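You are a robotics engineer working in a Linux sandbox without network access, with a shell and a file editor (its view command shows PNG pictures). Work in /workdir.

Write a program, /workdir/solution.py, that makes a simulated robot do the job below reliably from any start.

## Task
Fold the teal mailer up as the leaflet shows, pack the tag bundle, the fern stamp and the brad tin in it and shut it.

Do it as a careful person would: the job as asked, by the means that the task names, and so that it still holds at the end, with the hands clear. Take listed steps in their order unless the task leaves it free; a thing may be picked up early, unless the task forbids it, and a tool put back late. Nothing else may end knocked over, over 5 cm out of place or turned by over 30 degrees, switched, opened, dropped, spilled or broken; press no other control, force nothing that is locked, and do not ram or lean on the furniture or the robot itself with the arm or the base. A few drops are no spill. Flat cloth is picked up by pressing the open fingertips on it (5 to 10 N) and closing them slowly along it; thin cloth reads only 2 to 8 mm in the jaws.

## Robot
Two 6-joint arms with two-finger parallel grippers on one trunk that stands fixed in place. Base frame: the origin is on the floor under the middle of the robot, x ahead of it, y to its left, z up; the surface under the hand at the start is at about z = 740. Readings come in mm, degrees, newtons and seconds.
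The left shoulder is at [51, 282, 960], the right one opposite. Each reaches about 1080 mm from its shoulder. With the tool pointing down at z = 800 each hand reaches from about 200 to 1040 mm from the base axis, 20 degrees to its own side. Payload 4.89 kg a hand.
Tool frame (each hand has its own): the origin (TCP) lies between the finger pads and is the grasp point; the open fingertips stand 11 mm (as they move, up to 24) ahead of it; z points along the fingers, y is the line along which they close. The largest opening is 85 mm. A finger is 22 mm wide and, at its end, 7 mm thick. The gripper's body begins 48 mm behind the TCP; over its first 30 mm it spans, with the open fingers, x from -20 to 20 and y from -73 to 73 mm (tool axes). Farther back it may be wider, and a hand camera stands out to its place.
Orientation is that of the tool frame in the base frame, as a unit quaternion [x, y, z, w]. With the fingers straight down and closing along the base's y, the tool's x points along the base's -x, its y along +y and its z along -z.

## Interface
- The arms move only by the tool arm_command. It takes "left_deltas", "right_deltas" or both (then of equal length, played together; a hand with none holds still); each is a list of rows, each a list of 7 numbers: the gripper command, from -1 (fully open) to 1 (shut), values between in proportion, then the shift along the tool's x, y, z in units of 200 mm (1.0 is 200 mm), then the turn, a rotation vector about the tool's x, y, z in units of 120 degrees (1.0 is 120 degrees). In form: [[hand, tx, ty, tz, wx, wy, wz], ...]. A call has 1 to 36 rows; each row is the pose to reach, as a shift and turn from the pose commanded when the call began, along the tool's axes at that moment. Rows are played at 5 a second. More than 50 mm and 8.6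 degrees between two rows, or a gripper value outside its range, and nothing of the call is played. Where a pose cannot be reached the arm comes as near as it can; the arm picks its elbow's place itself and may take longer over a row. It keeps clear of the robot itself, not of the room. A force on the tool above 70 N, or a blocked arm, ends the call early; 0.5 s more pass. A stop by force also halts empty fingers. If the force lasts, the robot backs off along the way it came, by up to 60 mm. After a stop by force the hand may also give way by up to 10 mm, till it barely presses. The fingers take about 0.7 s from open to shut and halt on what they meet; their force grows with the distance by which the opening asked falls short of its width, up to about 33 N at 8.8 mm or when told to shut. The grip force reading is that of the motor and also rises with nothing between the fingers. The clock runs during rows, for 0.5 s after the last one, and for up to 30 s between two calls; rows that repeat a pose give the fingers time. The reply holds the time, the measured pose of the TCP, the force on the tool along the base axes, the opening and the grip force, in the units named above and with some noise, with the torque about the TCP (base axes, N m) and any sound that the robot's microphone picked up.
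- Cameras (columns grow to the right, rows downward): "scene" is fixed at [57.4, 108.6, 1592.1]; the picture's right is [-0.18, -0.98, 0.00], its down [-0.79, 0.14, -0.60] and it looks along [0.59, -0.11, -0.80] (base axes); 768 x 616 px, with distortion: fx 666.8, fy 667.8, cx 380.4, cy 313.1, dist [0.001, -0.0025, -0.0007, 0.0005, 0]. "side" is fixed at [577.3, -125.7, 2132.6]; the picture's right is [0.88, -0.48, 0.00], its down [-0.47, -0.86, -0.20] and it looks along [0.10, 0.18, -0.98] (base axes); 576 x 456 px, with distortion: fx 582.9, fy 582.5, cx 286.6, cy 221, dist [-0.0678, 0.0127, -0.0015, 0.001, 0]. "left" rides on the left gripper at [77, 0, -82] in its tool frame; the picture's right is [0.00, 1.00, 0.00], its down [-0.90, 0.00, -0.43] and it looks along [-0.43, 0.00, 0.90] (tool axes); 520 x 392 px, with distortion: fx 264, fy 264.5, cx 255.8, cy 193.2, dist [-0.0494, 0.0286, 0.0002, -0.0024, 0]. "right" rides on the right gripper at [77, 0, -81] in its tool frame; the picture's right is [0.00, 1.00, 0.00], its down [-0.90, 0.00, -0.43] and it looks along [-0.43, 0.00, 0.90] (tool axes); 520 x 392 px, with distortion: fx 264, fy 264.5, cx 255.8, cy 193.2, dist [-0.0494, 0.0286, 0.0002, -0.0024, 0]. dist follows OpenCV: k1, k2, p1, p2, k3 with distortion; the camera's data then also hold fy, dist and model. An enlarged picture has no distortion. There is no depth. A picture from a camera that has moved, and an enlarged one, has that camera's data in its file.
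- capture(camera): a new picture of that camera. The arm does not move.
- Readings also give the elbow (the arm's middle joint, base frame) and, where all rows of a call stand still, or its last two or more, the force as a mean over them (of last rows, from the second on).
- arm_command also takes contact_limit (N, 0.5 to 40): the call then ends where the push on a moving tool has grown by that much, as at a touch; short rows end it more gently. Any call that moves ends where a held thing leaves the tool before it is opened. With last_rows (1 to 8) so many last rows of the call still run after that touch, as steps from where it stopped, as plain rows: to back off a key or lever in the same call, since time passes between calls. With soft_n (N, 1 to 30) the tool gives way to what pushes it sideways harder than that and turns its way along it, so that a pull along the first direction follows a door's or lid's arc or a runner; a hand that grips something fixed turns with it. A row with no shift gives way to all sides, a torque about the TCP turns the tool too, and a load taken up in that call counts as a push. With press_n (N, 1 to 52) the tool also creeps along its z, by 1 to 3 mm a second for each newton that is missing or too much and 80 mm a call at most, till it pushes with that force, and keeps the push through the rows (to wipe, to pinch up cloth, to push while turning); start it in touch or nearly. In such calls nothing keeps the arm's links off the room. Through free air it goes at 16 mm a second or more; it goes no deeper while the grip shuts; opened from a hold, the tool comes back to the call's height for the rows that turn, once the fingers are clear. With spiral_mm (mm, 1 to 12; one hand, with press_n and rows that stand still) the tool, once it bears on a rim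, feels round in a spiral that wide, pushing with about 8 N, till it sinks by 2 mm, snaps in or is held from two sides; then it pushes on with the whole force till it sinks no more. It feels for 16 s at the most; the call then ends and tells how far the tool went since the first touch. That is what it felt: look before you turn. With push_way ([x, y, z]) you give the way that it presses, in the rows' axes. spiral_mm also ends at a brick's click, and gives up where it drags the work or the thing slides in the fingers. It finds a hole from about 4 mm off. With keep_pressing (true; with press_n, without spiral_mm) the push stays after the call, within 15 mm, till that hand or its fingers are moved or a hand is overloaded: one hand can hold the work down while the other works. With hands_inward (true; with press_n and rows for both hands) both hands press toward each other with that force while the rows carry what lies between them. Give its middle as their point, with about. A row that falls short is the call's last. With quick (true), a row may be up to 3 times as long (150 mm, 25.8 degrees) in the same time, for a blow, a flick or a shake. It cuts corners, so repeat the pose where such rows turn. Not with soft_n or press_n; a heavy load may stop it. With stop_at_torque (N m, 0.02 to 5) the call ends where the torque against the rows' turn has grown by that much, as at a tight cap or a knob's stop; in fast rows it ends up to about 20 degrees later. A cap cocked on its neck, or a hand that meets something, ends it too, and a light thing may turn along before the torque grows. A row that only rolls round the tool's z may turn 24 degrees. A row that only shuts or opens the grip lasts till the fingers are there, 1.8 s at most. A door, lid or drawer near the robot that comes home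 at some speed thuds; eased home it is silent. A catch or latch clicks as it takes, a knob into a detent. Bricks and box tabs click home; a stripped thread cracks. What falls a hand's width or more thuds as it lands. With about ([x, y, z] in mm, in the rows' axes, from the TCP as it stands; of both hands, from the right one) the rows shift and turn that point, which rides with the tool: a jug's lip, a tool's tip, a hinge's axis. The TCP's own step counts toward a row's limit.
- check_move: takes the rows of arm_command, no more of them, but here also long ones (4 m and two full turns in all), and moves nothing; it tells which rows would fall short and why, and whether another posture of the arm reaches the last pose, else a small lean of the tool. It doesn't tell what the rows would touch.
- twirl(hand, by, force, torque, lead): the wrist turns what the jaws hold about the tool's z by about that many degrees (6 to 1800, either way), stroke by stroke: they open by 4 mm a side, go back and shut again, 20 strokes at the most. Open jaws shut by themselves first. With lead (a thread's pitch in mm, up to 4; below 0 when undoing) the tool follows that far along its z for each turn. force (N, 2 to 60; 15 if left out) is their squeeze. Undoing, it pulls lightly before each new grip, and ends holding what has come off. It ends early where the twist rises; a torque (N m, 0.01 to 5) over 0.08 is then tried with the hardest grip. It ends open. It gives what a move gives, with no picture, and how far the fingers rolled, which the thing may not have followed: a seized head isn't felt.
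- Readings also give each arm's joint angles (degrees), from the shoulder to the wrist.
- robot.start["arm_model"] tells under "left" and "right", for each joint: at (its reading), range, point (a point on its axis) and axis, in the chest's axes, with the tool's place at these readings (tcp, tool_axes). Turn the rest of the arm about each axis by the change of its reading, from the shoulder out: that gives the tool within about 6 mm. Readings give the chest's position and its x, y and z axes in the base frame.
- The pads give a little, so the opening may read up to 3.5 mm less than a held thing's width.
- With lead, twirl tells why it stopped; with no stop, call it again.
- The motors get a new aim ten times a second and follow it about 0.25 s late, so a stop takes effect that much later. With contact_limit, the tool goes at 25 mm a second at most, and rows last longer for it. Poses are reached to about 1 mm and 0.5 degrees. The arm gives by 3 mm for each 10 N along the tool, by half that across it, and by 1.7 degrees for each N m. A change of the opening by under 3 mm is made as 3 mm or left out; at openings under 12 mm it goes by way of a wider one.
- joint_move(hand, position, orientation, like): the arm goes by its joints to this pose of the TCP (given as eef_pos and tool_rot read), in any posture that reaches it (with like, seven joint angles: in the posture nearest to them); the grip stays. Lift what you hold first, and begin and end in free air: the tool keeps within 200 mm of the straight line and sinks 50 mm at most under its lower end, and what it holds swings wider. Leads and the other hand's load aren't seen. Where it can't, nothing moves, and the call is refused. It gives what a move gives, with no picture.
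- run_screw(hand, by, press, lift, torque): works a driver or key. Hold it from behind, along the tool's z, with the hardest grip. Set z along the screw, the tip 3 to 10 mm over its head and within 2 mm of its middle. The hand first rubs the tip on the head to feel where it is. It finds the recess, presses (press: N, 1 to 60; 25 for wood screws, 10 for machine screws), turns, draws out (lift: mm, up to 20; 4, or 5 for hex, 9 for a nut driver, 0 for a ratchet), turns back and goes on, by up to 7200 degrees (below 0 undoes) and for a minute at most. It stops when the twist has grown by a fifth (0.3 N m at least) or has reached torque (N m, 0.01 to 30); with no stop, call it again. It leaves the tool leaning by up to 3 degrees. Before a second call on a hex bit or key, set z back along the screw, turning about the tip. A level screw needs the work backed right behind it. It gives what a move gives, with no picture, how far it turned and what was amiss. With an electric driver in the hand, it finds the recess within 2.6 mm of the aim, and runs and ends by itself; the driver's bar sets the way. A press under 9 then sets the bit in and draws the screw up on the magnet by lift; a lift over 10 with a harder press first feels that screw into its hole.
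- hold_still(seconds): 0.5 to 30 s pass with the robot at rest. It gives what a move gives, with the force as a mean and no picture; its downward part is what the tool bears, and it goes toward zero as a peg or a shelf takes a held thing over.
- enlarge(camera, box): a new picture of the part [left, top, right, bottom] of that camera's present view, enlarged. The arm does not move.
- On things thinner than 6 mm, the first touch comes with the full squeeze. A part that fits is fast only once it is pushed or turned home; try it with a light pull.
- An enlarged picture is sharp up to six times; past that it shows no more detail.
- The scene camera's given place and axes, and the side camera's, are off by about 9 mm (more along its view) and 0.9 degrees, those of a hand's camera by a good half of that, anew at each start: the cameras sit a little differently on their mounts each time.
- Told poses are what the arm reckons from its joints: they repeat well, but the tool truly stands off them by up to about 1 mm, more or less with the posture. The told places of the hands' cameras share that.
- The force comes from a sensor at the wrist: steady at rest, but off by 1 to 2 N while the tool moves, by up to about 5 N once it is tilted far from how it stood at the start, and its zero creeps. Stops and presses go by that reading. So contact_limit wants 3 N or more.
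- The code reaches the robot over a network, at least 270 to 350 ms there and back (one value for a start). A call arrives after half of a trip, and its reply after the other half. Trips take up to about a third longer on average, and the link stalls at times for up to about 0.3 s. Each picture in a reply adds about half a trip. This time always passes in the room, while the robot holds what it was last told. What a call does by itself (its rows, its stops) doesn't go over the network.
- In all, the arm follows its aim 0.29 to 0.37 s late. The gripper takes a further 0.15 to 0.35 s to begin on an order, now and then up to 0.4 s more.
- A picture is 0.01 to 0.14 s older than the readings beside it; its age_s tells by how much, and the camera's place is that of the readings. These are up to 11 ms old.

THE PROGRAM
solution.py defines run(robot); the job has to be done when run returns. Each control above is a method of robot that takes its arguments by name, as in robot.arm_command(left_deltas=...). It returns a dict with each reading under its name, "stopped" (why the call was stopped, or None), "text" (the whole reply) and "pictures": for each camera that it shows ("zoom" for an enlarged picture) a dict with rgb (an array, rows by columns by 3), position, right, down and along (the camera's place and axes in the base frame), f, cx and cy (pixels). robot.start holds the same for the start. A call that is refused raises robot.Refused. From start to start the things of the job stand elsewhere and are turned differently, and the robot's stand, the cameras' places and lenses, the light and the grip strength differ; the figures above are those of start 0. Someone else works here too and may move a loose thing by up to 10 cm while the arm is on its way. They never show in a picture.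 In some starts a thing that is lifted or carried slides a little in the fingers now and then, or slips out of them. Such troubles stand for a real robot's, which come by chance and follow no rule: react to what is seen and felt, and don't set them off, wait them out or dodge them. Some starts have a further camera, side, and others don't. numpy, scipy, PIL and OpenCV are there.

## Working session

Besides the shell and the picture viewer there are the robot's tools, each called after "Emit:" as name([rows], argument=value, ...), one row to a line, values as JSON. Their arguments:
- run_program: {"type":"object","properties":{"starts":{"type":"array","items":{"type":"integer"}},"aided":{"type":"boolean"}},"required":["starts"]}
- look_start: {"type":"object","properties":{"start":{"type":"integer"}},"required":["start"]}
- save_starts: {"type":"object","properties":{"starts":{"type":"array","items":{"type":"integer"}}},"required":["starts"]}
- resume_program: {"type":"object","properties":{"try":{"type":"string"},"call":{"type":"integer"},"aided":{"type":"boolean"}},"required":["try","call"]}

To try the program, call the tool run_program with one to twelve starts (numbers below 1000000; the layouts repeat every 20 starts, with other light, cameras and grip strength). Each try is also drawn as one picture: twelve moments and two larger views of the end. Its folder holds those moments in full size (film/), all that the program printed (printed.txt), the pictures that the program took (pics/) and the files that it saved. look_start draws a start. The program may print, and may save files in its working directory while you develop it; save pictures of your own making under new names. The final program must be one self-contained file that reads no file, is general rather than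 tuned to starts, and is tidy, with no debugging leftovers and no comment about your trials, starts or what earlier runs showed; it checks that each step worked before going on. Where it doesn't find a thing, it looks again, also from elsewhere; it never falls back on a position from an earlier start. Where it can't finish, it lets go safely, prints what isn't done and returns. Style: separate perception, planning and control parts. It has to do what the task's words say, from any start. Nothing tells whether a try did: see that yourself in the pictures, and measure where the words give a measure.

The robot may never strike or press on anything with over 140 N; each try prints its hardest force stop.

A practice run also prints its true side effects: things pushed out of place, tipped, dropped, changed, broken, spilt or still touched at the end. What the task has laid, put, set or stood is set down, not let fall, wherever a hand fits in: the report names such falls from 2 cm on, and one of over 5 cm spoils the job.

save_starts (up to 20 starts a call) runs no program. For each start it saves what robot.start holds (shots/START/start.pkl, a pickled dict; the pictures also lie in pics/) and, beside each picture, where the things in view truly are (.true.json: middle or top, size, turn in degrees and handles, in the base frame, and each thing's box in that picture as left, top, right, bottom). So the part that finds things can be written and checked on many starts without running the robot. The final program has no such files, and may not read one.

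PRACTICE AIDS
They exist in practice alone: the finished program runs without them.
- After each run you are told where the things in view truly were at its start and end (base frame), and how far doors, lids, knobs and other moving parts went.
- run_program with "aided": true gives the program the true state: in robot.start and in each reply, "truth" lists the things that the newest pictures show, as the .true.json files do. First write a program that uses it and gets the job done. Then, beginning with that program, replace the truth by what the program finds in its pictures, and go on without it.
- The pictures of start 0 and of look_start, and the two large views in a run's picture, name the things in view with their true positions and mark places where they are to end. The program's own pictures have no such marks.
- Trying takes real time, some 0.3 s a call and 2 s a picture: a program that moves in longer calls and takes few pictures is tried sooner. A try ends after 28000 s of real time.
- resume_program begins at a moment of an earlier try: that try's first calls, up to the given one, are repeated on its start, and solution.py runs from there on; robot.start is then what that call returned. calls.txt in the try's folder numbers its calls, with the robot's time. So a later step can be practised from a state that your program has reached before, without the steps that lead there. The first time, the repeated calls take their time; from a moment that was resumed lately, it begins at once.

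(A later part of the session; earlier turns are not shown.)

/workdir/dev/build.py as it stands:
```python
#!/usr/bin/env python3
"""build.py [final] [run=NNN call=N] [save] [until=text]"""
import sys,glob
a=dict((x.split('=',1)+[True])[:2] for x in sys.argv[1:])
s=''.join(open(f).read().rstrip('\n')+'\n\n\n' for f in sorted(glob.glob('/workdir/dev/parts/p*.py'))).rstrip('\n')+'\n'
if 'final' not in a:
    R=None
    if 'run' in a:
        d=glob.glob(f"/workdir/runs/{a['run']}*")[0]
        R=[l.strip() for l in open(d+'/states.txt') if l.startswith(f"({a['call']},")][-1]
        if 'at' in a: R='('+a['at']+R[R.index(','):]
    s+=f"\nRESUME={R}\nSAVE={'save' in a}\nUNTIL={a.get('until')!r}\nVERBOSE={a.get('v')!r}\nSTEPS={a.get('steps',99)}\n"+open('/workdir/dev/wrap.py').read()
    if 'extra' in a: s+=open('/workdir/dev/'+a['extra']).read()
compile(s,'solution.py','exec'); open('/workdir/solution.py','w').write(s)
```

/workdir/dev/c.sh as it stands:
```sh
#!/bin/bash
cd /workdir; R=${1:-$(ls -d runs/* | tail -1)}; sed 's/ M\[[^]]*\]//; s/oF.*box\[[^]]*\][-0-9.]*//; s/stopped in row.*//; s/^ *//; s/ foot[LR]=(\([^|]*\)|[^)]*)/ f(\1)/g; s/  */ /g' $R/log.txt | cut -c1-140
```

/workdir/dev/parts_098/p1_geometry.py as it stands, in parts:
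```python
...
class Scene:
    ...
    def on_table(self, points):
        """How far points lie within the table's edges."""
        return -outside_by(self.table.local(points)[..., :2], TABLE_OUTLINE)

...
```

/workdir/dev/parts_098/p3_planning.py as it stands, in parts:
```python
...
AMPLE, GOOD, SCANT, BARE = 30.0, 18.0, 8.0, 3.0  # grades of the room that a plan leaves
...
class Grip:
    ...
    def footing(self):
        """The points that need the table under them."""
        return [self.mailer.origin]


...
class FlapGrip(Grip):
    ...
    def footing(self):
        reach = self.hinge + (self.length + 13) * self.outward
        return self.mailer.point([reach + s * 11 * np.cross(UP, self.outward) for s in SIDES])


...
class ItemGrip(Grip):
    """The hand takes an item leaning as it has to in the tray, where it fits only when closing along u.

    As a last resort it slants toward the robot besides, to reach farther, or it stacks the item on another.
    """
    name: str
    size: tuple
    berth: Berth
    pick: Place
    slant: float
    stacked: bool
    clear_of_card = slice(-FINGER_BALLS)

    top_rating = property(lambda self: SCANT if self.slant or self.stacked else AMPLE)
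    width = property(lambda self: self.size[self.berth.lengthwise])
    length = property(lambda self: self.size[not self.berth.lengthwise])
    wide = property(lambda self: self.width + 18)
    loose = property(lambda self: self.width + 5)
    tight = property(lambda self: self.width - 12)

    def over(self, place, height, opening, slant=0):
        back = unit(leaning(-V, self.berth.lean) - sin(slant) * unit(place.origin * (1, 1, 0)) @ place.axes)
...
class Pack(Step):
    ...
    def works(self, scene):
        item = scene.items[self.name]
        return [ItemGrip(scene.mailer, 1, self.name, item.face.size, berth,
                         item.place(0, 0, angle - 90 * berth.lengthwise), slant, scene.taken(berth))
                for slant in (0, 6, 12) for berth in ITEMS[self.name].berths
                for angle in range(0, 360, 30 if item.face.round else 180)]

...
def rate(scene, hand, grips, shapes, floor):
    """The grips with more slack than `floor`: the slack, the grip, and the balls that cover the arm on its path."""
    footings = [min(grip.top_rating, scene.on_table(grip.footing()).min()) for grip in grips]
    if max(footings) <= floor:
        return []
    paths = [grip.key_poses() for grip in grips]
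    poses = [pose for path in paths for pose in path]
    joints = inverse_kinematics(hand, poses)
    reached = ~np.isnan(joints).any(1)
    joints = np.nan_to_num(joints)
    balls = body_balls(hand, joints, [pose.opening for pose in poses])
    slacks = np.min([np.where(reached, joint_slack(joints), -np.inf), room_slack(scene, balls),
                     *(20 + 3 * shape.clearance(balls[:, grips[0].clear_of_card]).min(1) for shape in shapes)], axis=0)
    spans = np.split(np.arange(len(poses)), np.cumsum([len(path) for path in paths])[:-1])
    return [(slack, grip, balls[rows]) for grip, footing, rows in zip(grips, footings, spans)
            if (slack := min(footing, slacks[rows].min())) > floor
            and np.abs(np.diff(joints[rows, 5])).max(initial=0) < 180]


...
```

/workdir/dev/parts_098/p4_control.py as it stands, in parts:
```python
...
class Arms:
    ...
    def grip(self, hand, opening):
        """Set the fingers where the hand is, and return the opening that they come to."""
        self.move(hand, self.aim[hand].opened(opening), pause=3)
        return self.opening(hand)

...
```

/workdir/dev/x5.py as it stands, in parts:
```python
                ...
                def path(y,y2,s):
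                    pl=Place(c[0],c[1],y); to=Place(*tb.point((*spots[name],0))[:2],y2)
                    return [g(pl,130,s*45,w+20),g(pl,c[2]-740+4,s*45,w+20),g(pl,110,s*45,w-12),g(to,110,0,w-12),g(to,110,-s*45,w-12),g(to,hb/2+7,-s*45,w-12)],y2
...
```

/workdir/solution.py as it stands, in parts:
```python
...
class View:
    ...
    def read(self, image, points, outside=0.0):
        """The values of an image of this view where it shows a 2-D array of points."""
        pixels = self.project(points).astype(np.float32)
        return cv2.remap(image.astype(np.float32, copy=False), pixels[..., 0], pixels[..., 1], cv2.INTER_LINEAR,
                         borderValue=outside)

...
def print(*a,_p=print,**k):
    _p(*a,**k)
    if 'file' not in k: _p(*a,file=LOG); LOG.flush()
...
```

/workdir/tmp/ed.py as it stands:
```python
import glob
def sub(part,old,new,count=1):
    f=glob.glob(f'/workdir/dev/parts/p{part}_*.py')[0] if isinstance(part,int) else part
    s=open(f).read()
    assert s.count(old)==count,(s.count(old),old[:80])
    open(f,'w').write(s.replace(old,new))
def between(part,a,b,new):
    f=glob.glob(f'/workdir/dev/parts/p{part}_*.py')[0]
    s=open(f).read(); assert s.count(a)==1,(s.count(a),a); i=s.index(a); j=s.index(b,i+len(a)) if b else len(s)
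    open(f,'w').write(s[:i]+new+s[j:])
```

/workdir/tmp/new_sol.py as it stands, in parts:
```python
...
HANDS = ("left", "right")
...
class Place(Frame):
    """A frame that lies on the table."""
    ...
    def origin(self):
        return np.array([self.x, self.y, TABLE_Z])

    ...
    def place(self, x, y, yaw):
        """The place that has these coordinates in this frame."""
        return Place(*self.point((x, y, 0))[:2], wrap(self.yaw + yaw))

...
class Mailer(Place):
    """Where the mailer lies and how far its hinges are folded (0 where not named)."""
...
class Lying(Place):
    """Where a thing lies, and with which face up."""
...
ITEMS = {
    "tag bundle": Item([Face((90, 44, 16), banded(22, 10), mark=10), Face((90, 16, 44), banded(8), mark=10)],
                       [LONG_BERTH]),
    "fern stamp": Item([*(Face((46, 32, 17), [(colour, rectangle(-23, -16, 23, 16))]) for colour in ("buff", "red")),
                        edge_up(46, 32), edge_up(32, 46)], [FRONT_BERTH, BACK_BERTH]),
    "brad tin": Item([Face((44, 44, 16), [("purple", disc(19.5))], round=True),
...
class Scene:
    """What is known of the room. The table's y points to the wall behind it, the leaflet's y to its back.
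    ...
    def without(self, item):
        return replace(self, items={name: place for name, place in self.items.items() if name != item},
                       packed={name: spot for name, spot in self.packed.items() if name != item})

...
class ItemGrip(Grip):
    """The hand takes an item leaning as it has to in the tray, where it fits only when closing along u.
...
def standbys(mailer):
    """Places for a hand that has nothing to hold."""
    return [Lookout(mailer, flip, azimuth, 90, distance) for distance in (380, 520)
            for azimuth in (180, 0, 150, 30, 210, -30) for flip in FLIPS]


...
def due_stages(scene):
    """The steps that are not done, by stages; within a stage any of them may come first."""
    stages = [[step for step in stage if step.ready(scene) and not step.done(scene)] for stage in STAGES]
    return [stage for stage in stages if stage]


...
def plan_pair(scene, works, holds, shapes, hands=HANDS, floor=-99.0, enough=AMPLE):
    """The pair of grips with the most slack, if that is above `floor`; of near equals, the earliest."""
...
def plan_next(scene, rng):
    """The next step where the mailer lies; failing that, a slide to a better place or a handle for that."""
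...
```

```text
truly, parts that move: teal mailer lid turns from 90 (shut) to 0 (open) degrees: -0 at the start, -1.8 to 91.5 on the way, 91.5 at the end; teal mailer left lid wing turns from 90 (shut) to 0 (open) degrees: 0 at the start, 0 to 160.5 on the way, 92.4 at the end; teal mailer back wall turns from 90 (shut) to 0 (open) degrees: -0 at the start, -0 to 91.1 on the way, 91.1 at the end; teal mailer tuck flap turns from 90 (shut) to 0 (open) degrees: -0 at the start, -1.3 to 116.3 on the way, 88.2 at the end; teal mailer left back ear turns from 90 (shut) to 0 (open) degrees: 0 at the start, 0 to 169.4 on the way, 89.5 at the end; teal mailer right lid wing turns from 90 (shut) to 0 (open) degrees: 0 at the start, 0 to 160.1 on the way, 90.5 at the end; teal mailer right back ear turns from 90 (shut) to 0 (open) degrees: 0 at the start, 0 to 168.7 on the way, 89.5 at the end; teal mailer left outer wall turns from 90 (shut) to 0 (open) degrees: -0 at the start, -0 to 90.4 on the way, 89.6 at the end
DONE

start 148: the program ran to its end; ended at 1674 s after 663 calls; force stops 0; side effects: none; picture: runs/098_start148/film.png
truly, at the start (base frame, mm): teal mailer middle [588.0, 190.0, 741.0], turned -33.0 degrees; tag bundle middle [902.0, -198.0, 748.0], turned -150.0 degrees; teal mailer inside top [591.0, 193.0, 743.0], turned -33.0 degrees; fern stamp middle [893.0, 62.0, 748.0], turned -24.0 degrees; brad tin middle [736.0, -53.0, 748.0], turned 82.0 degrees; teal mailer left back ear middle [544.0, 319.0, 741.0], turned to 0.0 degrees (shut 90.0, open 0.0); teal mailer left outer wall middle [486.0, 257.0, 741.0], turned to -0.0 degrees (shut 90.0, open 0.0); teal mailer left wall top middle [456.0, 277.0, 741.0], turned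 to -0.0 degrees (shut 90.0, open 0.0); teal mailer back wall middle [635.0, 261.0, 741.0], turned to -0.0 degrees (shut 90.0, open 0.0); teal mailer left lid wing middle [596.0, 386.0, 741.0], turned to 0.0 degrees (shut 90.0, open 0.0); teal mailer left inner wall middle [426.0, 296.0, 741.0], turned to -0.0 degrees (shut 90.0, open 0.0); teal mailer lid middle [681.0, 331.0, 741.0], turned to -0.0 degrees (shut 90.0, open 0.0); teal mailer left front ear middle [453.0, 179.0, 741.0], turned to -0.0 degrees (shut 90.0, open 0.0); teal mailer front wall middle [542.0, 119.0, 741.0], turned to 0.0 degrees (shut 90.0, open 0.0); teal mailer right back ear middle [724.0, 200.0, 741.0], turned to 0.0 degrees (shut 90.0, open 0.0); teal mailer tuck flap middle [725.0, 397.0, 741.0], turned to -0.0 degrees (shut 90.0, open 0.0)
truly, at the end (base frame, mm): teal mailer middle [606.0, 151.0, 741.0], turned -59.0 degrees; teal mailer right wall top middle [650.0, 78.0, 809.0], turned to 85.7 degrees (shut 90.0, open 0.0); teal mailer left wall top middle [562.0, 224.0, 809.0], turned to 89.1 degrees (shut 90.0, open 0.0); teal mailer right lid wing middle [647.0, 87.0, 782.0], turned to 92.1 degrees (shut 90.0, open 0.0); teal mailer left lid wing middle [568.0, 218.0, 782.0], turned to 90.7 degrees (shut 90.0, open 0.0); teal mailer lid middle [606.0, 151.0, 806.0], turned to 91.5 degrees (shut 90.0, open 0.0); teal mailer right outer wall middle [652.0, 75.0, 775.0], turned to 89.6 degrees (shut 90.0, open 0.0); teal mailer right inner wall middle [648.0, 81.0, 776.0], turned to 93.7 degrees (shut 90.0, open 0.0); teal mailer left outer wall middle [561.0, 227.0, 775.0], turned to 89.6 degrees (shut 90.0, open 0.0); teal mailer left inner wall middle [564.0, 221.0, 776.0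], turned to 90.3 degrees (shut 90.0, open 0.0); teal mailer left front ear middle [537.0, 209.0, 774.0], turned to 89.4 degrees (shut 90.0, open 0.0); teal mailer front wall middle [562.0, 124.0, 775.0], turned to 89.3 degrees (shut 90.0, open 0.0); teal mailer tuck flap middle [564.0, 126.0, 774.0], turned to 88.1 degrees (shut 90.0, open 0.0); teal mailer back wall middle [650.0, 177.0, 775.0], turned to 91.1 degrees (shut 90.0, open 0.0)
truly, parts that move: teal mailer left back ear turns from 90 (shut) to 0 (open) degrees: 0 at the start, 0 to 170.3 on the way, 89.5 at the end; teal mailer left outer wall turns from 90 (shut) to 0 (open) degrees: -0 at the start, -0 to 90.4 on the way, 89.6 at the end; teal mailer left wall top turns from 90 (shut) to 0 (open) degrees: -0 at the start, -0.1 to 99.1 on the way, 89.1 at the end; teal mailer back wall turns from 90 (shut) to 0 (open) degrees: -0 at the start, -0 to 91.1 on the way, 91.1 at the end; teal mailer left lid wing turns from 90 (shut) to 0 (open) degrees: 0 at the start, 0 to 159.1 on the way, 90.7 at the end; teal mailer left inner wall turns from 90 (shut) to 0 (open) degrees: -0 at the start, -0 to 108.8 on the way, 90.3 at the end; teal mailer lid turns from 90 (shut) to 0 (open) degrees: -0 at the start, -1.4 to 91.5 on the way, 91.5 at the end; teal mailer left front ear turns from 90 (shut) to 0 (open) degrees: -0 at the start, -34.9 to 146.5 on the way, 89.4 at the end
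DONE

start 149: the program ran to its end; ended at 1674 s after 683 calls; force stops 0; side effects: none; picture: runs/098_start149/film.png
truly, at the start (base frame, mm): teal mailer middle [570.0, 216.0, 741.0], turned -26.0 degrees; tag bundle middle [806.0, -191.0, 748.0], turned 120.0 degrees; teal mailer inside top [571.0, 220.0, 743.0], turned -26.0 degrees; fern stamp middle [751.0, -112.0, 748.0], turned 122.0 degrees; brad tin middle [839.0, 50.0, 748.0], turned 71.0 degrees; teal mailer left back ear middle [509.0, 338.0, 741.0], turned to 0.0 degrees (shut 90.0, open 0.0); teal mailer left outer wall middle [460.0, 269.0, 741.0], turned to -0.0 degrees (shut 90.0, open 0.0); teal mailer back wall middle [606.0, 293.0, 741.0], turned to -0.0 degrees (shut 90.0, open 0.0); teal mailer left wall top middle [426.0, 285.0, 741.0], turned to -0.0 degrees (shut 90.0, open 0.0); teal mailer left lid wing middle [550.0, 412.0, 741.0], turned to 0.0 degrees (shut 90.0, open 0.0); teal mailer left inner wall middle [394.0, 301.0, 741.0], turned to -0.0 degrees (shut 90.0, open 0.0); teal mailer lid middle [642.0, 368.0, 741.0], turned to -0.0 degrees (shut 90.0, open 0.0); teal mailer left front ear middle [437.0, 188.0, 741.0], turned to -0.0 degrees (shut 90.0, open 0.0); teal mailer front wall middle [533.0, 140.0, 741.0], turned to 0.0 degrees (shut 90.0, open 0.0); teal mailer right back ear middle [703.0, 245.0, 741.0], turned to 0.0 degrees (shut 90.0, open 0.0); teal mailer tuck flap middle [677.0, 440.0, 741.0], turned to -0.0 degrees (shut 90.0, open 0.0)
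truly, at the end (base frame, mm): teal mailer right wall top middle [640.0, 102.0, 809.0], turned to 89.8 degrees (shut 90.0, open 0.0); teal mailer left wall top middle [579.0, 261.0, 809.0], turned to 86.1 degrees (shut 90.0, open 0.0); teal mailer right lid wing middle [639.0, 112.0, 782.0], turned to 92.5 degrees (shut 90.0, open 0.0); teal mailer lid middle [610.0, 182.0, 806.0], turned to 91.5 degrees (shut 90.0, open 0.0); teal mailer left lid wing middle [584.0, 254.0, 782.0], turned to 90.7 degrees (shut 90.0, open 0.0); teal mailer right outer wall middle [642.0, 99.0, 775.0], turned to 89.6 degrees (shut 90.0, open 0.0); teal mailer right inner wall middle [639.0, 106.0, 776.0], turned to 89.6 degrees (shut 90.0, open 0.0); teal mailer left outer wall middle [578.0, 264.0, 775.0], turned to 89.6 degrees (shut 90.0, open 0.0); teal mailer left inner wall middle [580.0, 258.0, 776.0], turned to 93.2 degrees (shut 90.0, open 0.0); teal mailer front wall middle [561.0, 163.0, 775.0], turned to 89.3 degrees (shut 90.0, open 0.0); teal mailer tuck flap middle [564.0, 164.0, 774.0], turned to 88.1 degrees (shut 90.0, open 0.0); teal mailer back wall middle [657.0, 200.0, 775.0], turned to 91.1 degrees (shut 90.0, open 0.0)
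truly, parts that move: teal mailer left back ear turns from 90 (shut) to 0 (open) degrees: 0 at the start, 0 to 167.6 on the way, 89.5 at the end; teal mailer left outer wall turns from 90 (shut) to 0 (open) degrees: -0 at the start, -0 to 90.4 on the way, 89.6 at the end; teal mailer back wall turns from 90 (shut) to 0 (open) degrees: -0 at the start, -0 to 92 on the way, 91.1 at the end; teal mailer left wall top turns from 90 (shut) to 0 (open) degrees: -0 at the start, -0.1 to 99.1 on the way, 86.1 at the end; teal mailer left lid wing turns from 90 (shut) to 0 (open) degrees: 0 at the start, -1.5 to 159.2 on the way, 90.7 at the end; teal mailer left inner wall turns from 90 (shut) to 0 (open) degrees: -0 at the start, -0.1 to 109.3 on the way, 93.2 at the end; teal mailer lid turns from 90 (shut) to 0 (open) degrees: -0 at the start, -3.1 to 91.5 on the way, 91.5 at the end; teal mailer left front ear turns from 90 (shut) to 0 (open) degrees: -0 at the start, -42.6 to 145.9 on the way, 89.4 at the end
DONE

start 150: the program ran to its end; ended at 1727 s after 702 calls; force stops 0; side effects: none; picture: runs/098_start150/film.png
truly, at the start (base frame, mm): teal mailer middle [554.0, 30.0, 741.0], turned -35.0 degrees; tag bundle middle [816.0, -194.0, 748.0], turned 66.0 degrees; teal mailer inside top [557.0, 34.0, 743.0], turned -35.0 degrees; fern stamp middle [866.0, -56.0, 748.0], turned 51.0 degrees; brad tin middle [788.0, 31.0, 748.0], turned 141.0 degrees; teal mailer left lid wing middle [569.0, 226.0, 741.0], turned to 0.0 degrees (shut 90.0, open 0.0); teal mailer lid middle [652.0, 168.0, 741.0], turned to -0.0 degrees (shut 90.0, open 0.0); teal mailer left back ear middle [515.0, 161.0, 741.0], turned to 0.0 degrees (shut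 90.0, open 0.0); teal mailer tuck flap middle [698.0, 232.0, 741.0], turned to -0.0 degrees (shut 90.0, open 0.0); teal mailer back wall middle [604.0, 100.0, 741.0], turned to -0.0 degrees (shut 90.0, open 0.0); teal mailer right lid wing middle [735.0, 108.0, 741.0], turned to 0.0 degrees (shut 90.0, open 0.0); teal mailer left outer wall middle [455.0, 101.0, 741.0], turned to -0.0 degrees (shut 90.0, open 0.0); teal mailer left wall top middle [425.0, 122.0, 741.0], turned to -0.0 degrees (shut 90.0, open 0.0); teal mailer right back ear middle [691.0, 36.0, 741.0], turned to 0.0 degrees (shut 90.0, open 0.0); teal mailer left inner wall middle [396.0, 143.0, 741.0], turned to -0.0 degrees (shut 90.0, open 0.0); teal mailer right front ear middle [594.0, -100.0, 741.0], turned to -0.0 degrees (shut 90.0, open 0.0)
truly, at the end (base frame, mm): teal mailer left wall top middle [475.0, 211.0, 809.0], turned to 89.7 degrees (shut 90.0, open 0.0); teal mailer right wall top middle [533.0, 51.0, 809.0], turned to 86.7 degrees (shut 90.0, open 0.0); teal mailer left lid wing middle [479.0, 204.0, 782.0], turned to 91.1 degrees (shut 90.0, open 0.0); teal mailer right lid wing middle [532.0, 60.0, 782.0], turned to 90.2 degrees (shut 90.0, open 0.0); teal mailer lid middle [504.0, 131.0, 806.0], turned to 91.5 degrees (shut 90.0, open 0.0); teal mailer left outer wall middle [473.0, 215.0, 775.0], turned to 89.6 degrees (shut 90.0, open 0.0); teal mailer right outer wall middle [534.0, 48.0, 775.0], turned to 89.6 degrees (shut 90.0, open 0.0); teal mailer right inner wall middle [531.0, 55.0, 776.0], turned to 92.7 degrees (shut 90.0, open 0.0); teal mailer left inner wall middle [476.0, 208.0, 776.0], turned to 89.7 degrees (shut 90.0, open 0.0); teal mailer left front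 ear middle [447.0, 201.0, 774.0], turned to 89.4 degrees (shut 90.0, open 0.0); teal mailer front wall middle [455.0, 114.0, 775.0], turned to 89.3 degrees (shut 90.0, open 0.0); teal mailer tuck flap middle [458.0, 115.0, 774.0], turned to 88.1 degrees (shut 90.0, open 0.0); teal mailer back wall middle [551.0, 149.0, 775.0], turned to 91.1 degrees (shut 90.0, open 0.0)
truly, parts that move: teal mailer left lid wing turns from 90 (shut) to 0 (open) degrees: 0 at the start, -0.4 to 159.1 on the way, 91.1 at the end; teal mailer lid turns from 90 (shut) to 0 (open) degrees: -0 at the start, -2.4 to 91.5 on the way, 91.5 at the end; teal mailer left back ear turns from 90 (shut) to 0 (open) degrees: 0 at the start, 0 to 168.8 on the way, 89.4 at the end; teal mailer tuck flap turns from 90 (shut) to 0 (open) degrees: -0 at the start, -1.1 to 115.6 on the way, 88.1 at the end; teal mailer back wall turns from 90 (shut) to 0 (open) degrees: -0 at the start, -0.1 to 91.1 on the way, 91.1 at the end; teal mailer right lid wing turns from 90 (shut) to 0 (open) degrees: 0 at the start, 0 to 159.5 on the way, 90.2 at the end; teal mailer left outer wall turns from 90 (shut) to 0 (open) degrees: -0 at the start, -0.1 to 90.4 on the way, 89.6 at the end; teal mailer left wall top turns from 90 (shut) to 0 (open) degrees: -0 at the start, -0.1 to 99.3 on the way, 89.7 at the end
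DONE

start 151: the program ran to its end; ended at 1658 s after 659 calls; force stops 0; side effects: none; picture: runs/098_start151/film.png
truly, at the start (base frame, mm): teal mailer middle [513.0, 149.0, 741.0], turned -22.0 degrees; tag bundle middle [699.0, -82.0, 748.0], turned -126.0 degrees; teal mailer inside top [514.0, 152.0, 743.0], turned -22.0 degrees; fern stamp middle [607.0, -68.0, 748.0], turned 103.0 degrees; brad tin middle [770.0, -127.0, 748.0], turned -97.0 degrees; teal mailer lid middle [577.0, 304.0, 741.0], turned to -0.0 degrees (shut 90.0, open 0.0); teal mailer back wall middle [545.0, 227.0, 741.0], turned to -0.0 degrees (shut 90.0, open 0.0); teal mailer right lid wing middle [671.0, 265.0, 741.0], turned to 0.0 degrees (shut 90.0, open 0.0); teal mailer left lid wing middle [483.0, 343.0, 741.0], turned to 0.0 degrees (shut 90.0, open 0.0); teal mailer right back ear middle [644.0, 185.0, 741.0], turned to 0.0 degrees (shut 90.0, open 0.0); teal mailer tuck flap middle [608.0, 378.0, 741.0], turned to -0.0 degrees (shut 90.0, open 0.0); teal mailer left back ear middle [445.0, 267.0, 741.0], turned to 0.0 degrees (shut 90.0, open 0.0); teal mailer right outer wall middle [625.0, 102.0, 741.0], turned to -0.0 degrees (shut 90.0, open 0.0); teal mailer left outer wall middle [400.0, 195.0, 741.0], turned to -0.0 degrees (shut 90.0, open 0.0); teal mailer right wall top middle [659.0, 88.0, 741.0], turned to -0.0 degrees (shut 90.0, open 0.0); teal mailer left wall top middle [366.0, 209.0, 741.0], turned to -0.0 degrees (shut 90.0, open 0.0)
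truly, at the end (base frame, mm): teal mailer middle [572.0, 146.0, 741.0], turned -69.0 degrees; teal mailer right wall top middle [603.0, 66.0, 809.0], turned to 85.6 degrees (shut 90.0, open 0.0); teal mailer left wall top middle [541.0, 225.0, 809.0], turned to 88.3 degrees (shut 90.0, open 0.0); teal mailer right lid wing middle [602.0, 76.0, 782.0], turned to 93.1 degrees (shut 90.0, open 0.0); teal mailer lid middle [572.0, 146.0, 806.0], turned to 91.5 degrees (shut 90.0, open 0.0); teal mailer left lid wing middle [546.0, 217.0, 782.0], turned to 91.4 degrees (shut 90.0, open 0.0); teal mailer right outer wall middle [604.0, 63.0, 775.0], turned to 89.6 degrees (shut 90.0, open 0.0); teal mailer right inner wall middle [602.0, 70.0, 776.0], turned to 93.8 degrees (shut 90.0, open 0.0); teal mailer left outer wall middle [540.0, 228.0, 775.0], turned to 89.6 degrees (shut 90.0, open 0.0); teal mailer left inner wall middle [542.0, 221.0, 776.0], turned to 91.1 degrees (shut 90.0, open 0.0); teal mailer front wall middle [524.0, 126.0, 775.0], turned to 89.3 degrees (shut 90.0, open 0.0); teal mailer tuck flap middle [527.0, 128.0, 774.0], turned to 88.1 degrees (shut 90.0, open 0.0); teal mailer back wall middle [619.0, 164.0, 775.0], turned to 91.1 degrees (shut 90.0, open 0.0)
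truly, parts that move: teal mailer lid turns from 90 (shut) to 0 (open) degrees: -0 at the start, -3.3 to 91.5 on the way, 91.5 at the end; teal mailer back wall turns from 90 (shut) to 0 (open) degrees: -0 at the start, -0 to 91.1 on the way, 91.1 at the end; teal mailer right lid wing turns from 90 (shut) to 0 (open) degrees: 0 at the start, -3.1 to 160.1 on the way, 93.1 at the end; teal mailer left lid wing turns from 90 (shut) to 0 (open) degrees: 0 at the start, -3.2 to 159.3 on the way, 91.4 at the end; teal mailer right back ear turns from 90 (shut) to 0 (open) degrees: 0 at the start, 0 to 169.5 on the way, 89.4 at the end; teal mailer tuck flap turns from 90 (shut) to 0 (open) degrees: -0 at the start, -1.2 to 112.9 on the way, 88.1 at the end; teal mailer left back ear turns from 90 (shut) to 0 (open) degrees: 0 at the start, 0 to 168.3 on the way, 89.8 at the end; teal mailer right outer wall turns from 90 (shut) to 0 (open) degrees: -0 at the start, -0.1 to 90.4 on the way, 89.6 at the end
DONE

start 152: the program ran to its end; ended at 1721 s after 666 calls; force stops 0; side effects: none; picture: runs/098_start152/film.png
truly, at the start (base frame, mm): teal mailer middle [544.0, 195.0, 741.0], turned -36.0 degrees; tag bundle middle [848.0, -159.0, 748.0], turned -147.0 degrees; teal mailer inside top [546.0, 198.0, 743.0], turned -36.0 degrees; fern stamp middle [808.0, 9.0, 748.0], turned -70.0 degrees; brad tin middle [681.0, -74.0, 748.0], turned -47.0 degrees; teal mailer back wall middle [594.0, 264.0, 741.0], turned to -0.0 degrees (shut 90.0, open 0.0); teal mailer lid middle [643.0, 331.0, 741.0], turned to -0.0 degrees (shut 90.0, open 0.0); teal mailer right back ear middle [680.0, 199.0, 741.0], turned to 0.0 degrees (shut 90.0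, open 0.0); teal mailer left back ear middle [506.0, 326.0, 741.0], turned to 0.0 degrees (shut 90.0, open 0.0); teal mailer right lid wing middle [725.0, 270.0, 741.0], turned to 0.0 degrees (shut 90.0, open 0.0); teal mailer left lid wing middle [561.0, 390.0, 741.0], turned to 0.0 degrees (shut 90.0, open 0.0); teal mailer right outer wall middle [642.0, 123.0, 741.0], turned to -0.0 degrees (shut 90.0, open 0.0); teal mailer left outer wall middle [445.0, 267.0, 741.0], turned to -0.0 degrees (shut 90.0, open 0.0); teal mailer front wall middle [494.0, 127.0, 741.0], turned to 0.0 degrees (shut 90.0, open 0.0); teal mailer tuck flap middle [690.0, 395.0, 741.0], turned to -0.0 degrees (shut 90.0, open 0.0); teal mailer right wall top middle [672.0, 101.0, 741.0], turned to -0.0 degrees (shut 90.0, open 0.0)
truly, at the end (base frame, mm): teal mailer middle [469.0, 182.0, 741.0], turned -79.0 degrees; teal mailer right wall top middle [485.0, 98.0, 809.0], turned to 88.8 degrees (shut 90.0, open 0.0); teal mailer left wall top middle [454.0, 266.0, 809.0], turned to 90.4 degrees (shut 90.0, open 0.0); teal mailer right lid wing middle [485.0, 108.0, 782.0], turned to 92.2 degrees (shut 90.0, open 0.0); teal mailer left lid wing middle [457.0, 258.0, 782.0], turned to 90.6 degrees (shut 90.0, open 0.0); teal mailer lid middle [470.0, 182.0, 806.0], turned to 91.5 degrees (shut 90.0, open 0.0); teal mailer right outer wall middle [486.0, 95.0, 775.0], turned to 89.6 degrees (shut 90.0, open 0.0); teal mailer right inner wall middle [485.0, 102.0, 776.0], turned to 90.6 degrees (shut 90.0, open 0.0); teal mailer left outer wall middle [453.0, 269.0, 775.0], turned to 89.6 degrees (shut 90.0, open 0.0); teal mailer left inner wall middle [454.0, 262.0, 776.0], turned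 to 89.0 degrees (shut 90.0, open 0.0); teal mailer front wall middle [418.0, 173.0, 775.0], turned to 89.3 degrees (shut 90.0, open 0.0); teal mailer tuck flap middle [421.0, 173.0, 774.0], turned to 88.1 degrees (shut 90.0, open 0.0); teal mailer back wall middle [519.0, 192.0, 775.0], turned to 91.1 degrees (shut 90.0, open 0.0)
truly, parts that move: teal mailer back wall turns from 90 (shut) to 0 (open) degrees: -0 at the start, -0 to 91.1 on the way, 91.1 at the end; teal mailer lid turns from 90 (shut) to 0 (open) degrees: -0 at the start, -3.4 to 91.5 on the way, 91.5 at the end; teal mailer right back ear turns from 90 (shut) to 0 (open) degrees: 0 at the start, 0 to 171.9 on the way, 89.5 at the end; teal mailer left back ear turns from 90 (shut) to 0 (open) degrees: 0 at the start, 0 to 169 on the way, 89.5 at the end; teal mailer right lid wing turns from 90 (shut) to 0 (open) degrees: 0 at the start, -1.3 to 161 on the way, 92.2 at the end; teal mailer left lid wing turns from 90 (shut) to 0 (open) degrees: 0 at the start, 0 to 159.4 on the way, 90.6 at the end; teal mailer right outer wall turns from 90 (shut) to 0 (open) degrees: -0 at the start, -0.3 to 90.4 on the way, 89.6 at the end; teal mailer left outer wall turns from 90 (shut) to 0 (open) degrees: -0 at the start, -0 to 90.4 on the way, 89.6 at the end
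DONE

start 153: the program ran to its end; ended at 1657 s after 662 calls; force stops 0; side effects: none; picture: runs/098_start153/film.png
truly, at the start (base frame, mm): teal mailer middle [580.0, 102.0, 741.0], turned -42.0 degrees; tag bundle middle [836.0, -73.0, 748.0], turned -153.0 degrees; teal mailer inside top [583.0, 105.0, 743.0], turned -42.0 degrees; fern stamp middle [654.0, -94.0, 748.0], turned 26.0 degrees; brad tin middle [746.0, -175.0, 748.0], turned 73.0 degrees; teal mailer left wall top middle [462.0, 208.0, 741.0], turned to -0.0 degrees (shut 90.0, open 0.0); teal mailer left back ear middle [556.0, 236.0, 741.0], turned to 0.0 degrees (shut 90.0, open 0.0); teal mailer left inner wall middle [435.0, 232.0, 741.0], turned to -0.0 degrees (shut 90.0, open 0.0); teal mailer left outer wall middle [489.0, 183.0, 741.0], turned to -0.0 degrees (shut 90.0, open 0.0); teal mailer left lid wing middle [617.0, 295.0, 741.0], turned to 0.0 degrees (shut 90.0, open 0.0); teal mailer left front ear middle [444.0, 112.0, 741.0], turned to -0.0 degrees (shut 90.0, open 0.0); teal mailer back wall middle [637.0, 165.0, 741.0], turned to -0.0 degrees (shut 90.0, open 0.0); teal mailer lid middle [693.0, 227.0, 741.0], turned to -0.0 degrees (shut 90.0, open 0.0); teal mailer front wall middle [524.0, 39.0, 741.0], turned to 0.0 degrees (shut 90.0, open 0.0); teal mailer tuck flap middle [746.0, 287.0, 741.0], turned to -0.0 degrees (shut 90.0, open 0.0); notched top rail middle [1001.0, -442.0, 752.0], turned 45.0 degrees
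truly, at the end (base frame, mm): teal mailer middle [530.0, 196.0, 741.0], turned -82.0 degrees; teal mailer right wall top middle [542.0, 111.0, 809.0], turned to 85.0 degrees (shut 90.0, open 0.0); teal mailer left wall top middle [518.0, 280.0, 809.0], turned to 89.3 degrees (shut 90.0, open 0.0); teal mailer left lid wing middle [521.0, 271.0, 782.0], turned to 92.9 degrees (shut 90.0, open 0.0); teal mailer right lid wing middle [542.0, 121.0, 782.0], turned to 91.9 degrees (shut 90.0, open 0.0); teal mailer lid middle [530.0, 196.0, 806.0], turned to 91.5 degrees (shut 90.0, open 0.0); teal mailer left outer wall middle [518.0, 283.0, 775.0], turned to 89.6 degrees (shut 90.0, open 0.0); teal mailer right inner wall middle [541.0, 115.0, 776.0], turned to 94.3 degrees (shut 90.0, open 0.0); teal mailer right outer wall middle [542.0, 108.0, 775.0], turned to 89.6 degrees (shut 90.0, open 0.0); teal mailer left inner wall middle [519.0, 276.0, 776.0], turned to 90.1 degrees (shut 90.0, open 0.0); teal mailer front wall middle [479.0, 189.0, 775.0], turned to 89.3 degrees (shut 90.0, open 0.0); teal mailer tuck flap middle [482.0, 189.0, 774.0], turned to 88.1 degrees (shut 90.0, open 0.0); teal mailer back wall middle [580.0, 203.0, 775.0], turned to 91.1 degrees (shut 90.0, open 0.0)
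truly, parts that move: teal mailer left wall top turns from 90 (shut) to 0 (open) degrees: -0 at the start, -0 to 98.8 on the way, 89.3 at the end; teal mailer left back ear turns from 90 (shut) to 0 (open) degrees: 0 at the start, 0 to 169.8 on the way, 89.4 at the end; teal mailer left inner wall turns from 90 (shut) to 0 (open) degrees: -0 at the start, -0 to 109.3 on the way, 90.1 at the end; teal mailer left outer wall turns from 90 (shut) to 0 (open) degrees: -0 at the start, -0 to 90.4 on the way, 89.6 at the end; teal mailer left lid wing turns from 90 (shut) to 0 (open) degrees: 0 at the start, 0 to 163 on the way, 92.9 at the end; teal mailer left front ear turns from 90 (shut) to 0 (open) degrees: -0 at the start, -34.1 to 144.8 on the way, 89.4 at the end; teal mailer back wall turns from 90 (shut) to 0 (open) degrees: -0 at the start, -0 to 91.1 on the way, 91.1 at the end; teal mailer lid turns from 90 (shut) to 0 (open) degrees: -0 at the start, -1.4 to 91.5 on the way, 91.5 at the end
DONE
```

```bash
cd /workdir; for d in runs/098*; do echo "${d: -3}: $(grep -c click $d/log.txt) clicks; $(grep '  packed' $d/log.txt | tail -1 | sed 's/array//g; s/  */ /g; s/[][()]//g') | $(grep "back [789][0-9]\.[0-9]/" $d/log.txt | awk '{printf "%s ",$2}') | maxmove $(grep -o 'moved=[0-9.]*' $d/log.txt | cut -d= -f2 | sort -n | tail -1) short $(grep -c 'short by' $d/log.txt)"; done
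python3 dev/build.py final; python3 - <<'EOF'
import ast,re,collections
s=open('/workdir/solution.py').read(); t=ast.parse(s)
names=collections.Counter(re.findall(r'[A-Za-z_]\w*',re.sub(r'#.*','',s)))
defs=set()
for n in ast.walk(t):
    if isinstance(n,(ast.FunctionDef,ast.ClassDef)): defs.add(n.name)
    if isinstance(n,ast.Name) and isinstance(n.ctx,ast.Store): defs.add(n.id)
    if isinstance(n,ast.alias): defs.add(n.asname or n.name)
print([d for d in defs if names[d]<2])
for f in ast.walk(t):
    if isinstance(f,ast.FunctionDef):
        used={n.id for n in ast.walk(f) if isinstance(n,ast.Name) and isinstance(n.ctx,ast.Load)}
        st={n.id for n in ast.walk(f) if isinstance(n,ast.Name) and isinstance(n.ctx,ast.Store)}|{a.arg for a in f.args.args}
        u=st-used-{'_','self'}
        if u: print(f.name,u)
print(len(s.split('\n')))
EOF
```

```text
142: 2 clicks;  packed 43.3, 2.5, 11. , 93, 0, -14.8, 23.3, 11. , 180, 0, -15.5, -22.8, 11. , 87, 0 | 88.3/88.1 88.3/88.2  | maxmove 2.6 short 0
143: 2 clicks;  packed 45.7, 3.3, 11. , 94, 0, -14.8, -20.8, 11. , -180, 0, -15.9, 20.6, 11. , 91, 0 | 88.1/88.3 88.8/88.9  | maxmove 2.3 short 0
144: 2 clicks;  packed 40.4, 3.5, 11. , 94, 0, -14.8, 24.2, 11. , 1, 0, -15. , 22.2, 28. , -76, 0 | 87.6/87.7 88.2/88.4  | maxmove 7.1 short 0
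145: 2 clicks;  packed 46. , 2.9, 11. , 93, 0, -15.4, -24.1, 11. , 0, 0, -14.2, 20.9, 11. , 19, 0 | 87.6/87.9 87.8/88.2  | maxmove 2.0 short 0
146: 2 clicks;  packed 44.8, 3. , 11. , 96, 0, -14.4, 21.8, 11. , -179, 0, -15.4, -22.4, 11. , -94, 0 | 88.6/88.7 88.7/88.9  | maxmove 5.3 short 0
147: 2 clicks;  packed 47.8, 2.3, 11. , 95, 0, -15.9, -21.4, 11. , 180, 0, -15.2, 22.6, 11. , -18, 0 | 88.8/89.0 88.9/89.1  | maxmove 6.9 short 0
148: 2 clicks;  packed 45.9, 3. , 11. , -88, 0, -15.6, 22.5, 11. , 0, 0, -15.8, -23.7, 11. , 128, 0 | 88.1/88.3 88.4/88.5  | maxmove 2.0 short 0
149: 2 clicks;  packed 48.4, 2.1, 11. , 95, 0, -15.1, -22.1, 11. , 179, 0, -15.7, 21.9, 11. , 115, 0 | 91.4/92.0 90.4/91.0 87.9/88.6 87.6/88.8  | maxmove 7.0 short 0
150: 2 clicks;  packed 45.5, 3.6, 11. , 95, 0, -16.8, 25.4, 11. , 180, 0, -15.3, -23.6, 11. , -173, 0 | 87.2/87.6 87.7/88.1  | maxmove 1.5 short 0
151: 2 clicks;  packed 47.9, 2.9, 11. , 95, 0, -14.7, -21.7, 11. , -180, 0, -16. , 20.8, 11. , -52, 0 | 86.4/86.7 86.4/86.7  | maxmove 3.0 short 0
152: 2 clicks;  packed 45.9, 0.5, 11. , -91, 0, -13.2, -20.7, 11. , 1, 0, -16. , 22.7, 11. , -2, 0 | 88.4/89.3 88.9/89.5  | maxmove 4.3 short 0
153: 2 clicks;  packed 47.4, 1.8, 11. , -86, 0, -15. , -20.2, 11. , 0, 0, -15.3, 23.2, 11. , 118, 0 | 87.2/87.5 88.9/88.9  | maxmove 2.2 short 0
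['run']
ready {'scene'}
2390
```

```bash
cd /workdir; cp solution.py tmp/new_sol.py; cat > tmp/t4.py <<'EOF'
import sys,os,glob,time; os.chdir('/workdir/tmp'); sys.path.insert(0,'.')
import new_sol as S,numpy as np
from new_sol import *
def sc(S,r):
    _,t,l,m,a,i,p,mo=r
    return S.Scene(S.Place(*t),S.Place(*l),S.Mailer(*m,a),{k:S.Lying(*v[:3],S.ITEMS[k].faces[v[3]]) for k,v in i.items()},p)
for f in ['/workdir/runs/098_start144/states.txt','/workdir/runs/084_start104/states.txt']:
    for line in open(f):
        r=eval(line); a=sc(S,r); d=due_stages(a)
        if not d or not isinstance(d[0][0],Pack): continue
        st=d[0][0]; p=plan_next(a,np.random.default_rng(0)); print(r[0],st,p.step,p.hand,round(p.slack),getattr(p.work,'berth',0),getattr(p.work,'slant',0),a.items[st.name].origin.round())
        item=a.items[st.name]
        for berth in ITEMS[st.name].berths:
            out=[]
            for slant in (-12,-6,0,6,12):
                W=[ItemGrip(a.mailer,1,st.name,item.face.size,berth,item.place(0,0,angle-90*berth.lengthwise),slant,False) for angle in range(0,360,30 if item.face.round else 180)]
                out.append([round(plan_pair(a.without(st.name),W,standbys(a.mailer),[a.mailer],[h]).slack) for h in HANDS])
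            print('   ',berth.spot,out)
EOF
python3 tmp/t4.py
```

```text
418 pack the tag bundle pack the tag bundle right 23 Berth(spot=(14, 2), lean=12, lengthwise=True) 0 [ 404. -514.  740.]
    (14, 2) [[-99, 8], [-99, 8], [-99, 23], [-99, 8], [-99, 8]]
447 pack the fern stamp pack the fern stamp right 18 Berth(spot=(-15, 22), lean=20, lengthwise=False) 0 [ 359. -610.  740.]
    (-15, -23) [[-99, 8], [-99, 8], [-99, 13], [-99, 8], [-99, 8]]
    (-15, 22) [[-99, 8], [-99, 8], [-99, 18], [-99, 8], [-99, 8]]
473 pack the brad tin pack the brad tin right 8 Berth(spot=(-15, 22), lean=20, lengthwise=False) 0 [ 308. -545.  740.]
    (-15, 22) [[-99, 8], [-99, 8], [6, 24], [8, 8], [8, 8]]
    (-15, -23) [[-99, 8], [-99, 8], [-99, 4], [-99, -8], [-99, -20]]
438 pack the tag bundle pack the tag bundle right 25 Berth(spot=(14, 2), lean=12, lengthwise=True) 0 [ 405. -514.  740.]
    (14, 2) [[-99, 8], [-99, 8], [-99, 25], [-99, 8], [5, 8]]
467 pack the fern stamp pack the fern stamp right 22 Berth(spot=(-15, 22), lean=20, lengthwise=False) 0 [ 357. -611.  740.]
    (-15, -23) [[-99, 8], [-99, 8], [-99, 16], [-99, 8], [-99, 8]]
    (-15, 22) [[-99, 8], [-99, 8], [-99, 22], [-99, 8], [-99, 8]]
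494 pack the brad tin pack the brad tin right 8 Berth(spot=(-15, 22), lean=20, lengthwise=False) 0 [ 308. -544.  740.]
    (-15, 22) [[-99, 7], [-99, 8], [8, 30], [8, 8], [8, 8]]
    (-15, -23) [[-99, 8], [-99, 8], [-99, 3], [-99, -9], [-99, -20]]
```

```bash
cd /workdir; python3 - <<'EOF'
import sys; sys.path.insert(0,'tmp')
from ed import *
sub(3,"top_rating = property(lambda self: SCANT if self.slant or self.stacked else AMPLE)","top_rating = property(lambda self: BARE + 1 if self.stacked else SCANT if self.slant else AMPLE)")
sub(3,"As a last resort it slants toward the robot besides, to reach farther, or it stacks the item on another.","Where the item is hard to reach it slants toward the robot or away besides; as a last resort it stacks the item.")
sub(3,"for slant in (0, 6, 12) for berth","for slant in (0, 6, -6, 12, -12) for berth")
sub(3,'''    footings = [min(grip.top_rating, scene.on_table(grip.footing()).min()) for grip in grips]
    if max(footings) <= floor:
        return []
''','''    grips = [grip for grip in grips if grip.top_rating > floor]
    footings = [min(grip.top_rating, scene.on_table(grip.footing()).min()) for grip in grips]
    if max(footings, default=floor) <= floor:
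        return []
''')
EOF
python3 dev/build.py run=098_start144 call=473 steps=1 v=pack
```

```text
(no output)
```

Emit:
resume_program(try="098_start144", call=473, aided=true)

```text
start 144: the program ran to its end; ended at 1395 s after 26 calls; force stops 0; side effects: none; picture: runs/099_start144/film.png
truly, at the start (base frame, mm): teal mailer middle [337.0, -216.0, 741.0], turned -63.0 degrees; tag bundle middle [404.0, -516.0, 748.0], turned -95.0 degrees; teal mailer inside top [340.0, -215.0, 743.0], turned -63.0 degrees; fern stamp middle [359.0, -612.0, 748.0], turned -32.0 degrees; brad tin middle [308.0, -544.0, 748.0], turned -75.0 degrees; notched top rail middle [245.0, -970.0, 752.0], turned 0.0 degrees; notched top rail middle [300.0, -970.0, 752.0], turned 0.0 degrees; yellow fence card middle [373.0, -970.0, 803.0], turned -90.0 degrees; blue sky card middle [409.0, -970.0, 803.0], turned -90.0 degrees; teal mailer tuck flap middle [558.0, -105.0, 741.0], turned to -0.0 degrees (shut 90.0, open 0.0); cream arch card middle [445.0, -970.0, 803.0], turned -90.0 degrees; teal mailer left lid wing middle [441.0, -50.0, 741.0], turned to 0.0 degrees (shut 90.0, open 0.0); teal mailer lid middle [487.0, -141.0, 741.0], turned to -0.0 degrees (shut 90.0, open 0.0); card rack middle [410.0, -970.0, 749.0], turned -90.0 degrees; teal mailer right lid wing middle [532.0, -232.0, 741.0], turned to 0.0 degrees (shut 90.0, open 0.0); teal mailer left back ear middle [363.0, -83.0, 741.0], turned to 0.0 degrees (shut 90.0, open 0.0)
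truly, at the end (base frame, mm): teal mailer middle [394.0, -222.0, 741.0], turned -84.0 degrees; tag bundle middle [401.0, -264.0, 751.0], turned 11.0 degrees; teal mailer inside top [398.0, -222.0, 743.0], turned -84.0 degrees; fern stamp middle [416.0, -205.0, 751.0], turned -83.0 degrees; brad tin middle [370.0, -209.0, 751.0], turned -129.0 degrees; teal mailer tuck flap middle [447.0, -217.0, 938.0], turned to -0.0 degrees (shut 90.0, open 0.0); teal mailer left lid wing middle [436.0, -116.0, 858.0], turned to 0.1 degrees (shut 90.0, open 0.0); teal mailer right lid wing middle [457.0, -318.0, 858.0], turned to -0.5 degrees (shut 90.0, open 0.0); teal mailer lid middle [446.0, -217.0, 858.0], turned to -0.0 degrees (shut 90.0, open 0.0); teal mailer left wall top middle [385.0, -137.0, 809.0], turned to 89.3 degrees (shut 90.0, open 0.0); teal mailer right wall top middle [402.0, -307.0, 808.0], turned to 91.8 degrees (shut 90.0, open 0.0); teal mailer left outer wall middle [384.0, -134.0, 775.0], turned to 89.6 degrees (shut 90.0, open 0.0); teal mailer right outer wall middle [403.0, -310.0, 775.0], turned to 89.6 degrees (shut 90.0, open 0.0); teal mailer left inner wall middle [385.0, -141.0, 776.0], turned to 90.1 degrees (shut 90.0, open 0.0); teal mailer right inner wall middle [402.0, -303.0, 776.0], turned to 87.6 degrees (shut 90.0, open 0.0); teal mailer left back ear middle [414.0, -135.0, 774.0], turned to 89.4 degrees (shut 90.0, open 0.0)
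truly, parts that move: teal mailer tuck flap turns from 90 (shut) to 0 (open) degrees: -0 at the start, -0 to -0 on the way, -0 at the end; teal mailer left lid wing turns from 90 (shut) to 0 (open) degrees: 0 at the start, 0 to 0.1 on the way, 0.1 at the end; teal mailer lid turns from 90 (shut) to 0 (open) degrees: -0 at the start, -0 to 0.2 on the way, -0 at the end; teal mailer right lid wing turns from 90 (shut) to 0 (open) degrees: 0 at the start, -0.6 to 0.1 on the way, -0.5 at the end; teal mailer left back ear turns from 90 (shut) to 0 (open) degrees: 0 at the start, 0 to 169.8 on the way, 89.4 at the end; door turns from 0 (shut) to 100 (open) degrees: 0 at the start, 0 to 0 on the way, 0 at the end; teal mailer right wall top turns from 90 (shut) to 0 (open) degrees: -0 at the start, -0 to 99.7 on the way, 91.8 at the end; teal mailer right inner wall turns from 90 (shut) to 0 (open) degrees: -0 at the start, -0 to 110 on the way, 87.6 at the end
ENDED Lost('until')
```

```bash
cd /workdir; dev/c.sh | cut -c1-150 | head -24
```

```text
pack the brad tin [right slack 8] #473 real=30
.474 r [249.4 -46.7 203.4] o62.1 F[-0. 0.9 0.1] oL=89.6 tL=89.3 iL=90.1 feR=89.4 beR=89.4 oR=89.6 tR=91.8 iR=87.6 f(80.6,3.3) f(80.6,3.0) [ 
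.475 r [ 310.6 -118. 99.3] o62.1 F[-0. 0.6 -0.6] [ 310.8 -118.6 8. ] 9 0
.476 l [-154.3 -7. 386.1] o85.2 F[-1.2 0.3 -1.3] F=89.8 [ 310.8 -118.6 8. ] 9 0
.477 l [-172.3 1.3 418.9] o85.2 F[-0.4 0.3 -1.8] [ 310.8 -118.6 8. ] 9 0
.479 r [ 311.9 -118.7 40. ] o62.1 F[ 0.2 1. -0.9] B=89.2 [ 310.8 -118.6 8. ] 9 0
.480 r [ 312. -119.4 9.3] o62.1 F[-0.4 0.7 -0.2] [ 310.8 -118.6 8. ] 9 0
.481 r [ 311.5 -119.5 6. ] o43.5 F[-0.1 0.7 0.4] [ 310.8 -118.6 8. ] 9 0
.482 r [-14.4 -23.4 97.1] o43.5 F[-0.4 1. -1.4] feL=89.4 beL=89.4 [-14.2 -23.2 99. ] -46 6
aim moved=0.6 ov=0.71 #486 t=1353 err [0.2 1.3] -0.0 
.487 r [-15.3 -23.4 89.7] o43.5 F[-0.1 0.5 -0.8] [-15.7 -23.3 91. ] -46 6
#488 STOP 
.488 r [-15. -22.8 11.3] o43.5 F[ 0.2 0.6 -0.2] [-15.7 -23.3 13. ] -46 6
.489 r [-15. -22.9 12.1] o49.2 F[ 0.5 0.4 -0.1] [-15.7 -23.3 11. ] -45 0
.490 r [-14.7 -23.7 97.4] o49.2 F[-0.2 0.5 -0.3] [-15.7 -23.3 11. ] -45 0
.491 r [-14.9 -23.2 187.5] o49.2 F[ 0.5 0.3 -0.8] [-15.7 -23.3 11. ] -45 0
.492 l [-150. -9.9 378.7] o85.2 F[-0.9 0.3 -1.2] [-15.7 -23.3 11. ] -45 0
.493 l [-134.1 -23.1 347.3] o85.2 F[-1.1 -0.1 -1.5] [-15.7 -23.3 11. ] -45 0
.494 r [134.1 -22. 347.3] o85.2 F[-0.2 0.7 -0.7] [-15.7 -23.3 11. ] -45 0
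.495 r [134.1 -22.1 347.1] o85.2 F[-0.1 0.6 -0.9] [-15.7 -23.3 11. ] -45 0
inspect ov=0.60 #499 t=1392 err [0.8 0.9] -0.0 F=90/90 B=89/89 feL=87/89 beL=90/89 oL=90/90 tL=90/89 iL=90/90 feR=87/89 beR=90/89 oR=90/90 t
packed [(array([42.3, 3.1, 11. ]), 95, 0), (array([-14.8, 24. , 11. ]), 1, 0), (array([-15.5, -22.1, 11. ]), -45, 0)]
ENDED Lost('until')
```

```bash
cd /workdir; rm -rf dev/parts_100; cp -r dev/parts dev/parts_100; python3 dev/build.py final; awk 'length>120' solution.py; grep -n -i "truth\|open(\|pickle\|debug\|start [0-9]" solution.py; md5sum solution.py
```

```text
a4a93006e9d9342859b026fb0b6140e2  solution.py
```

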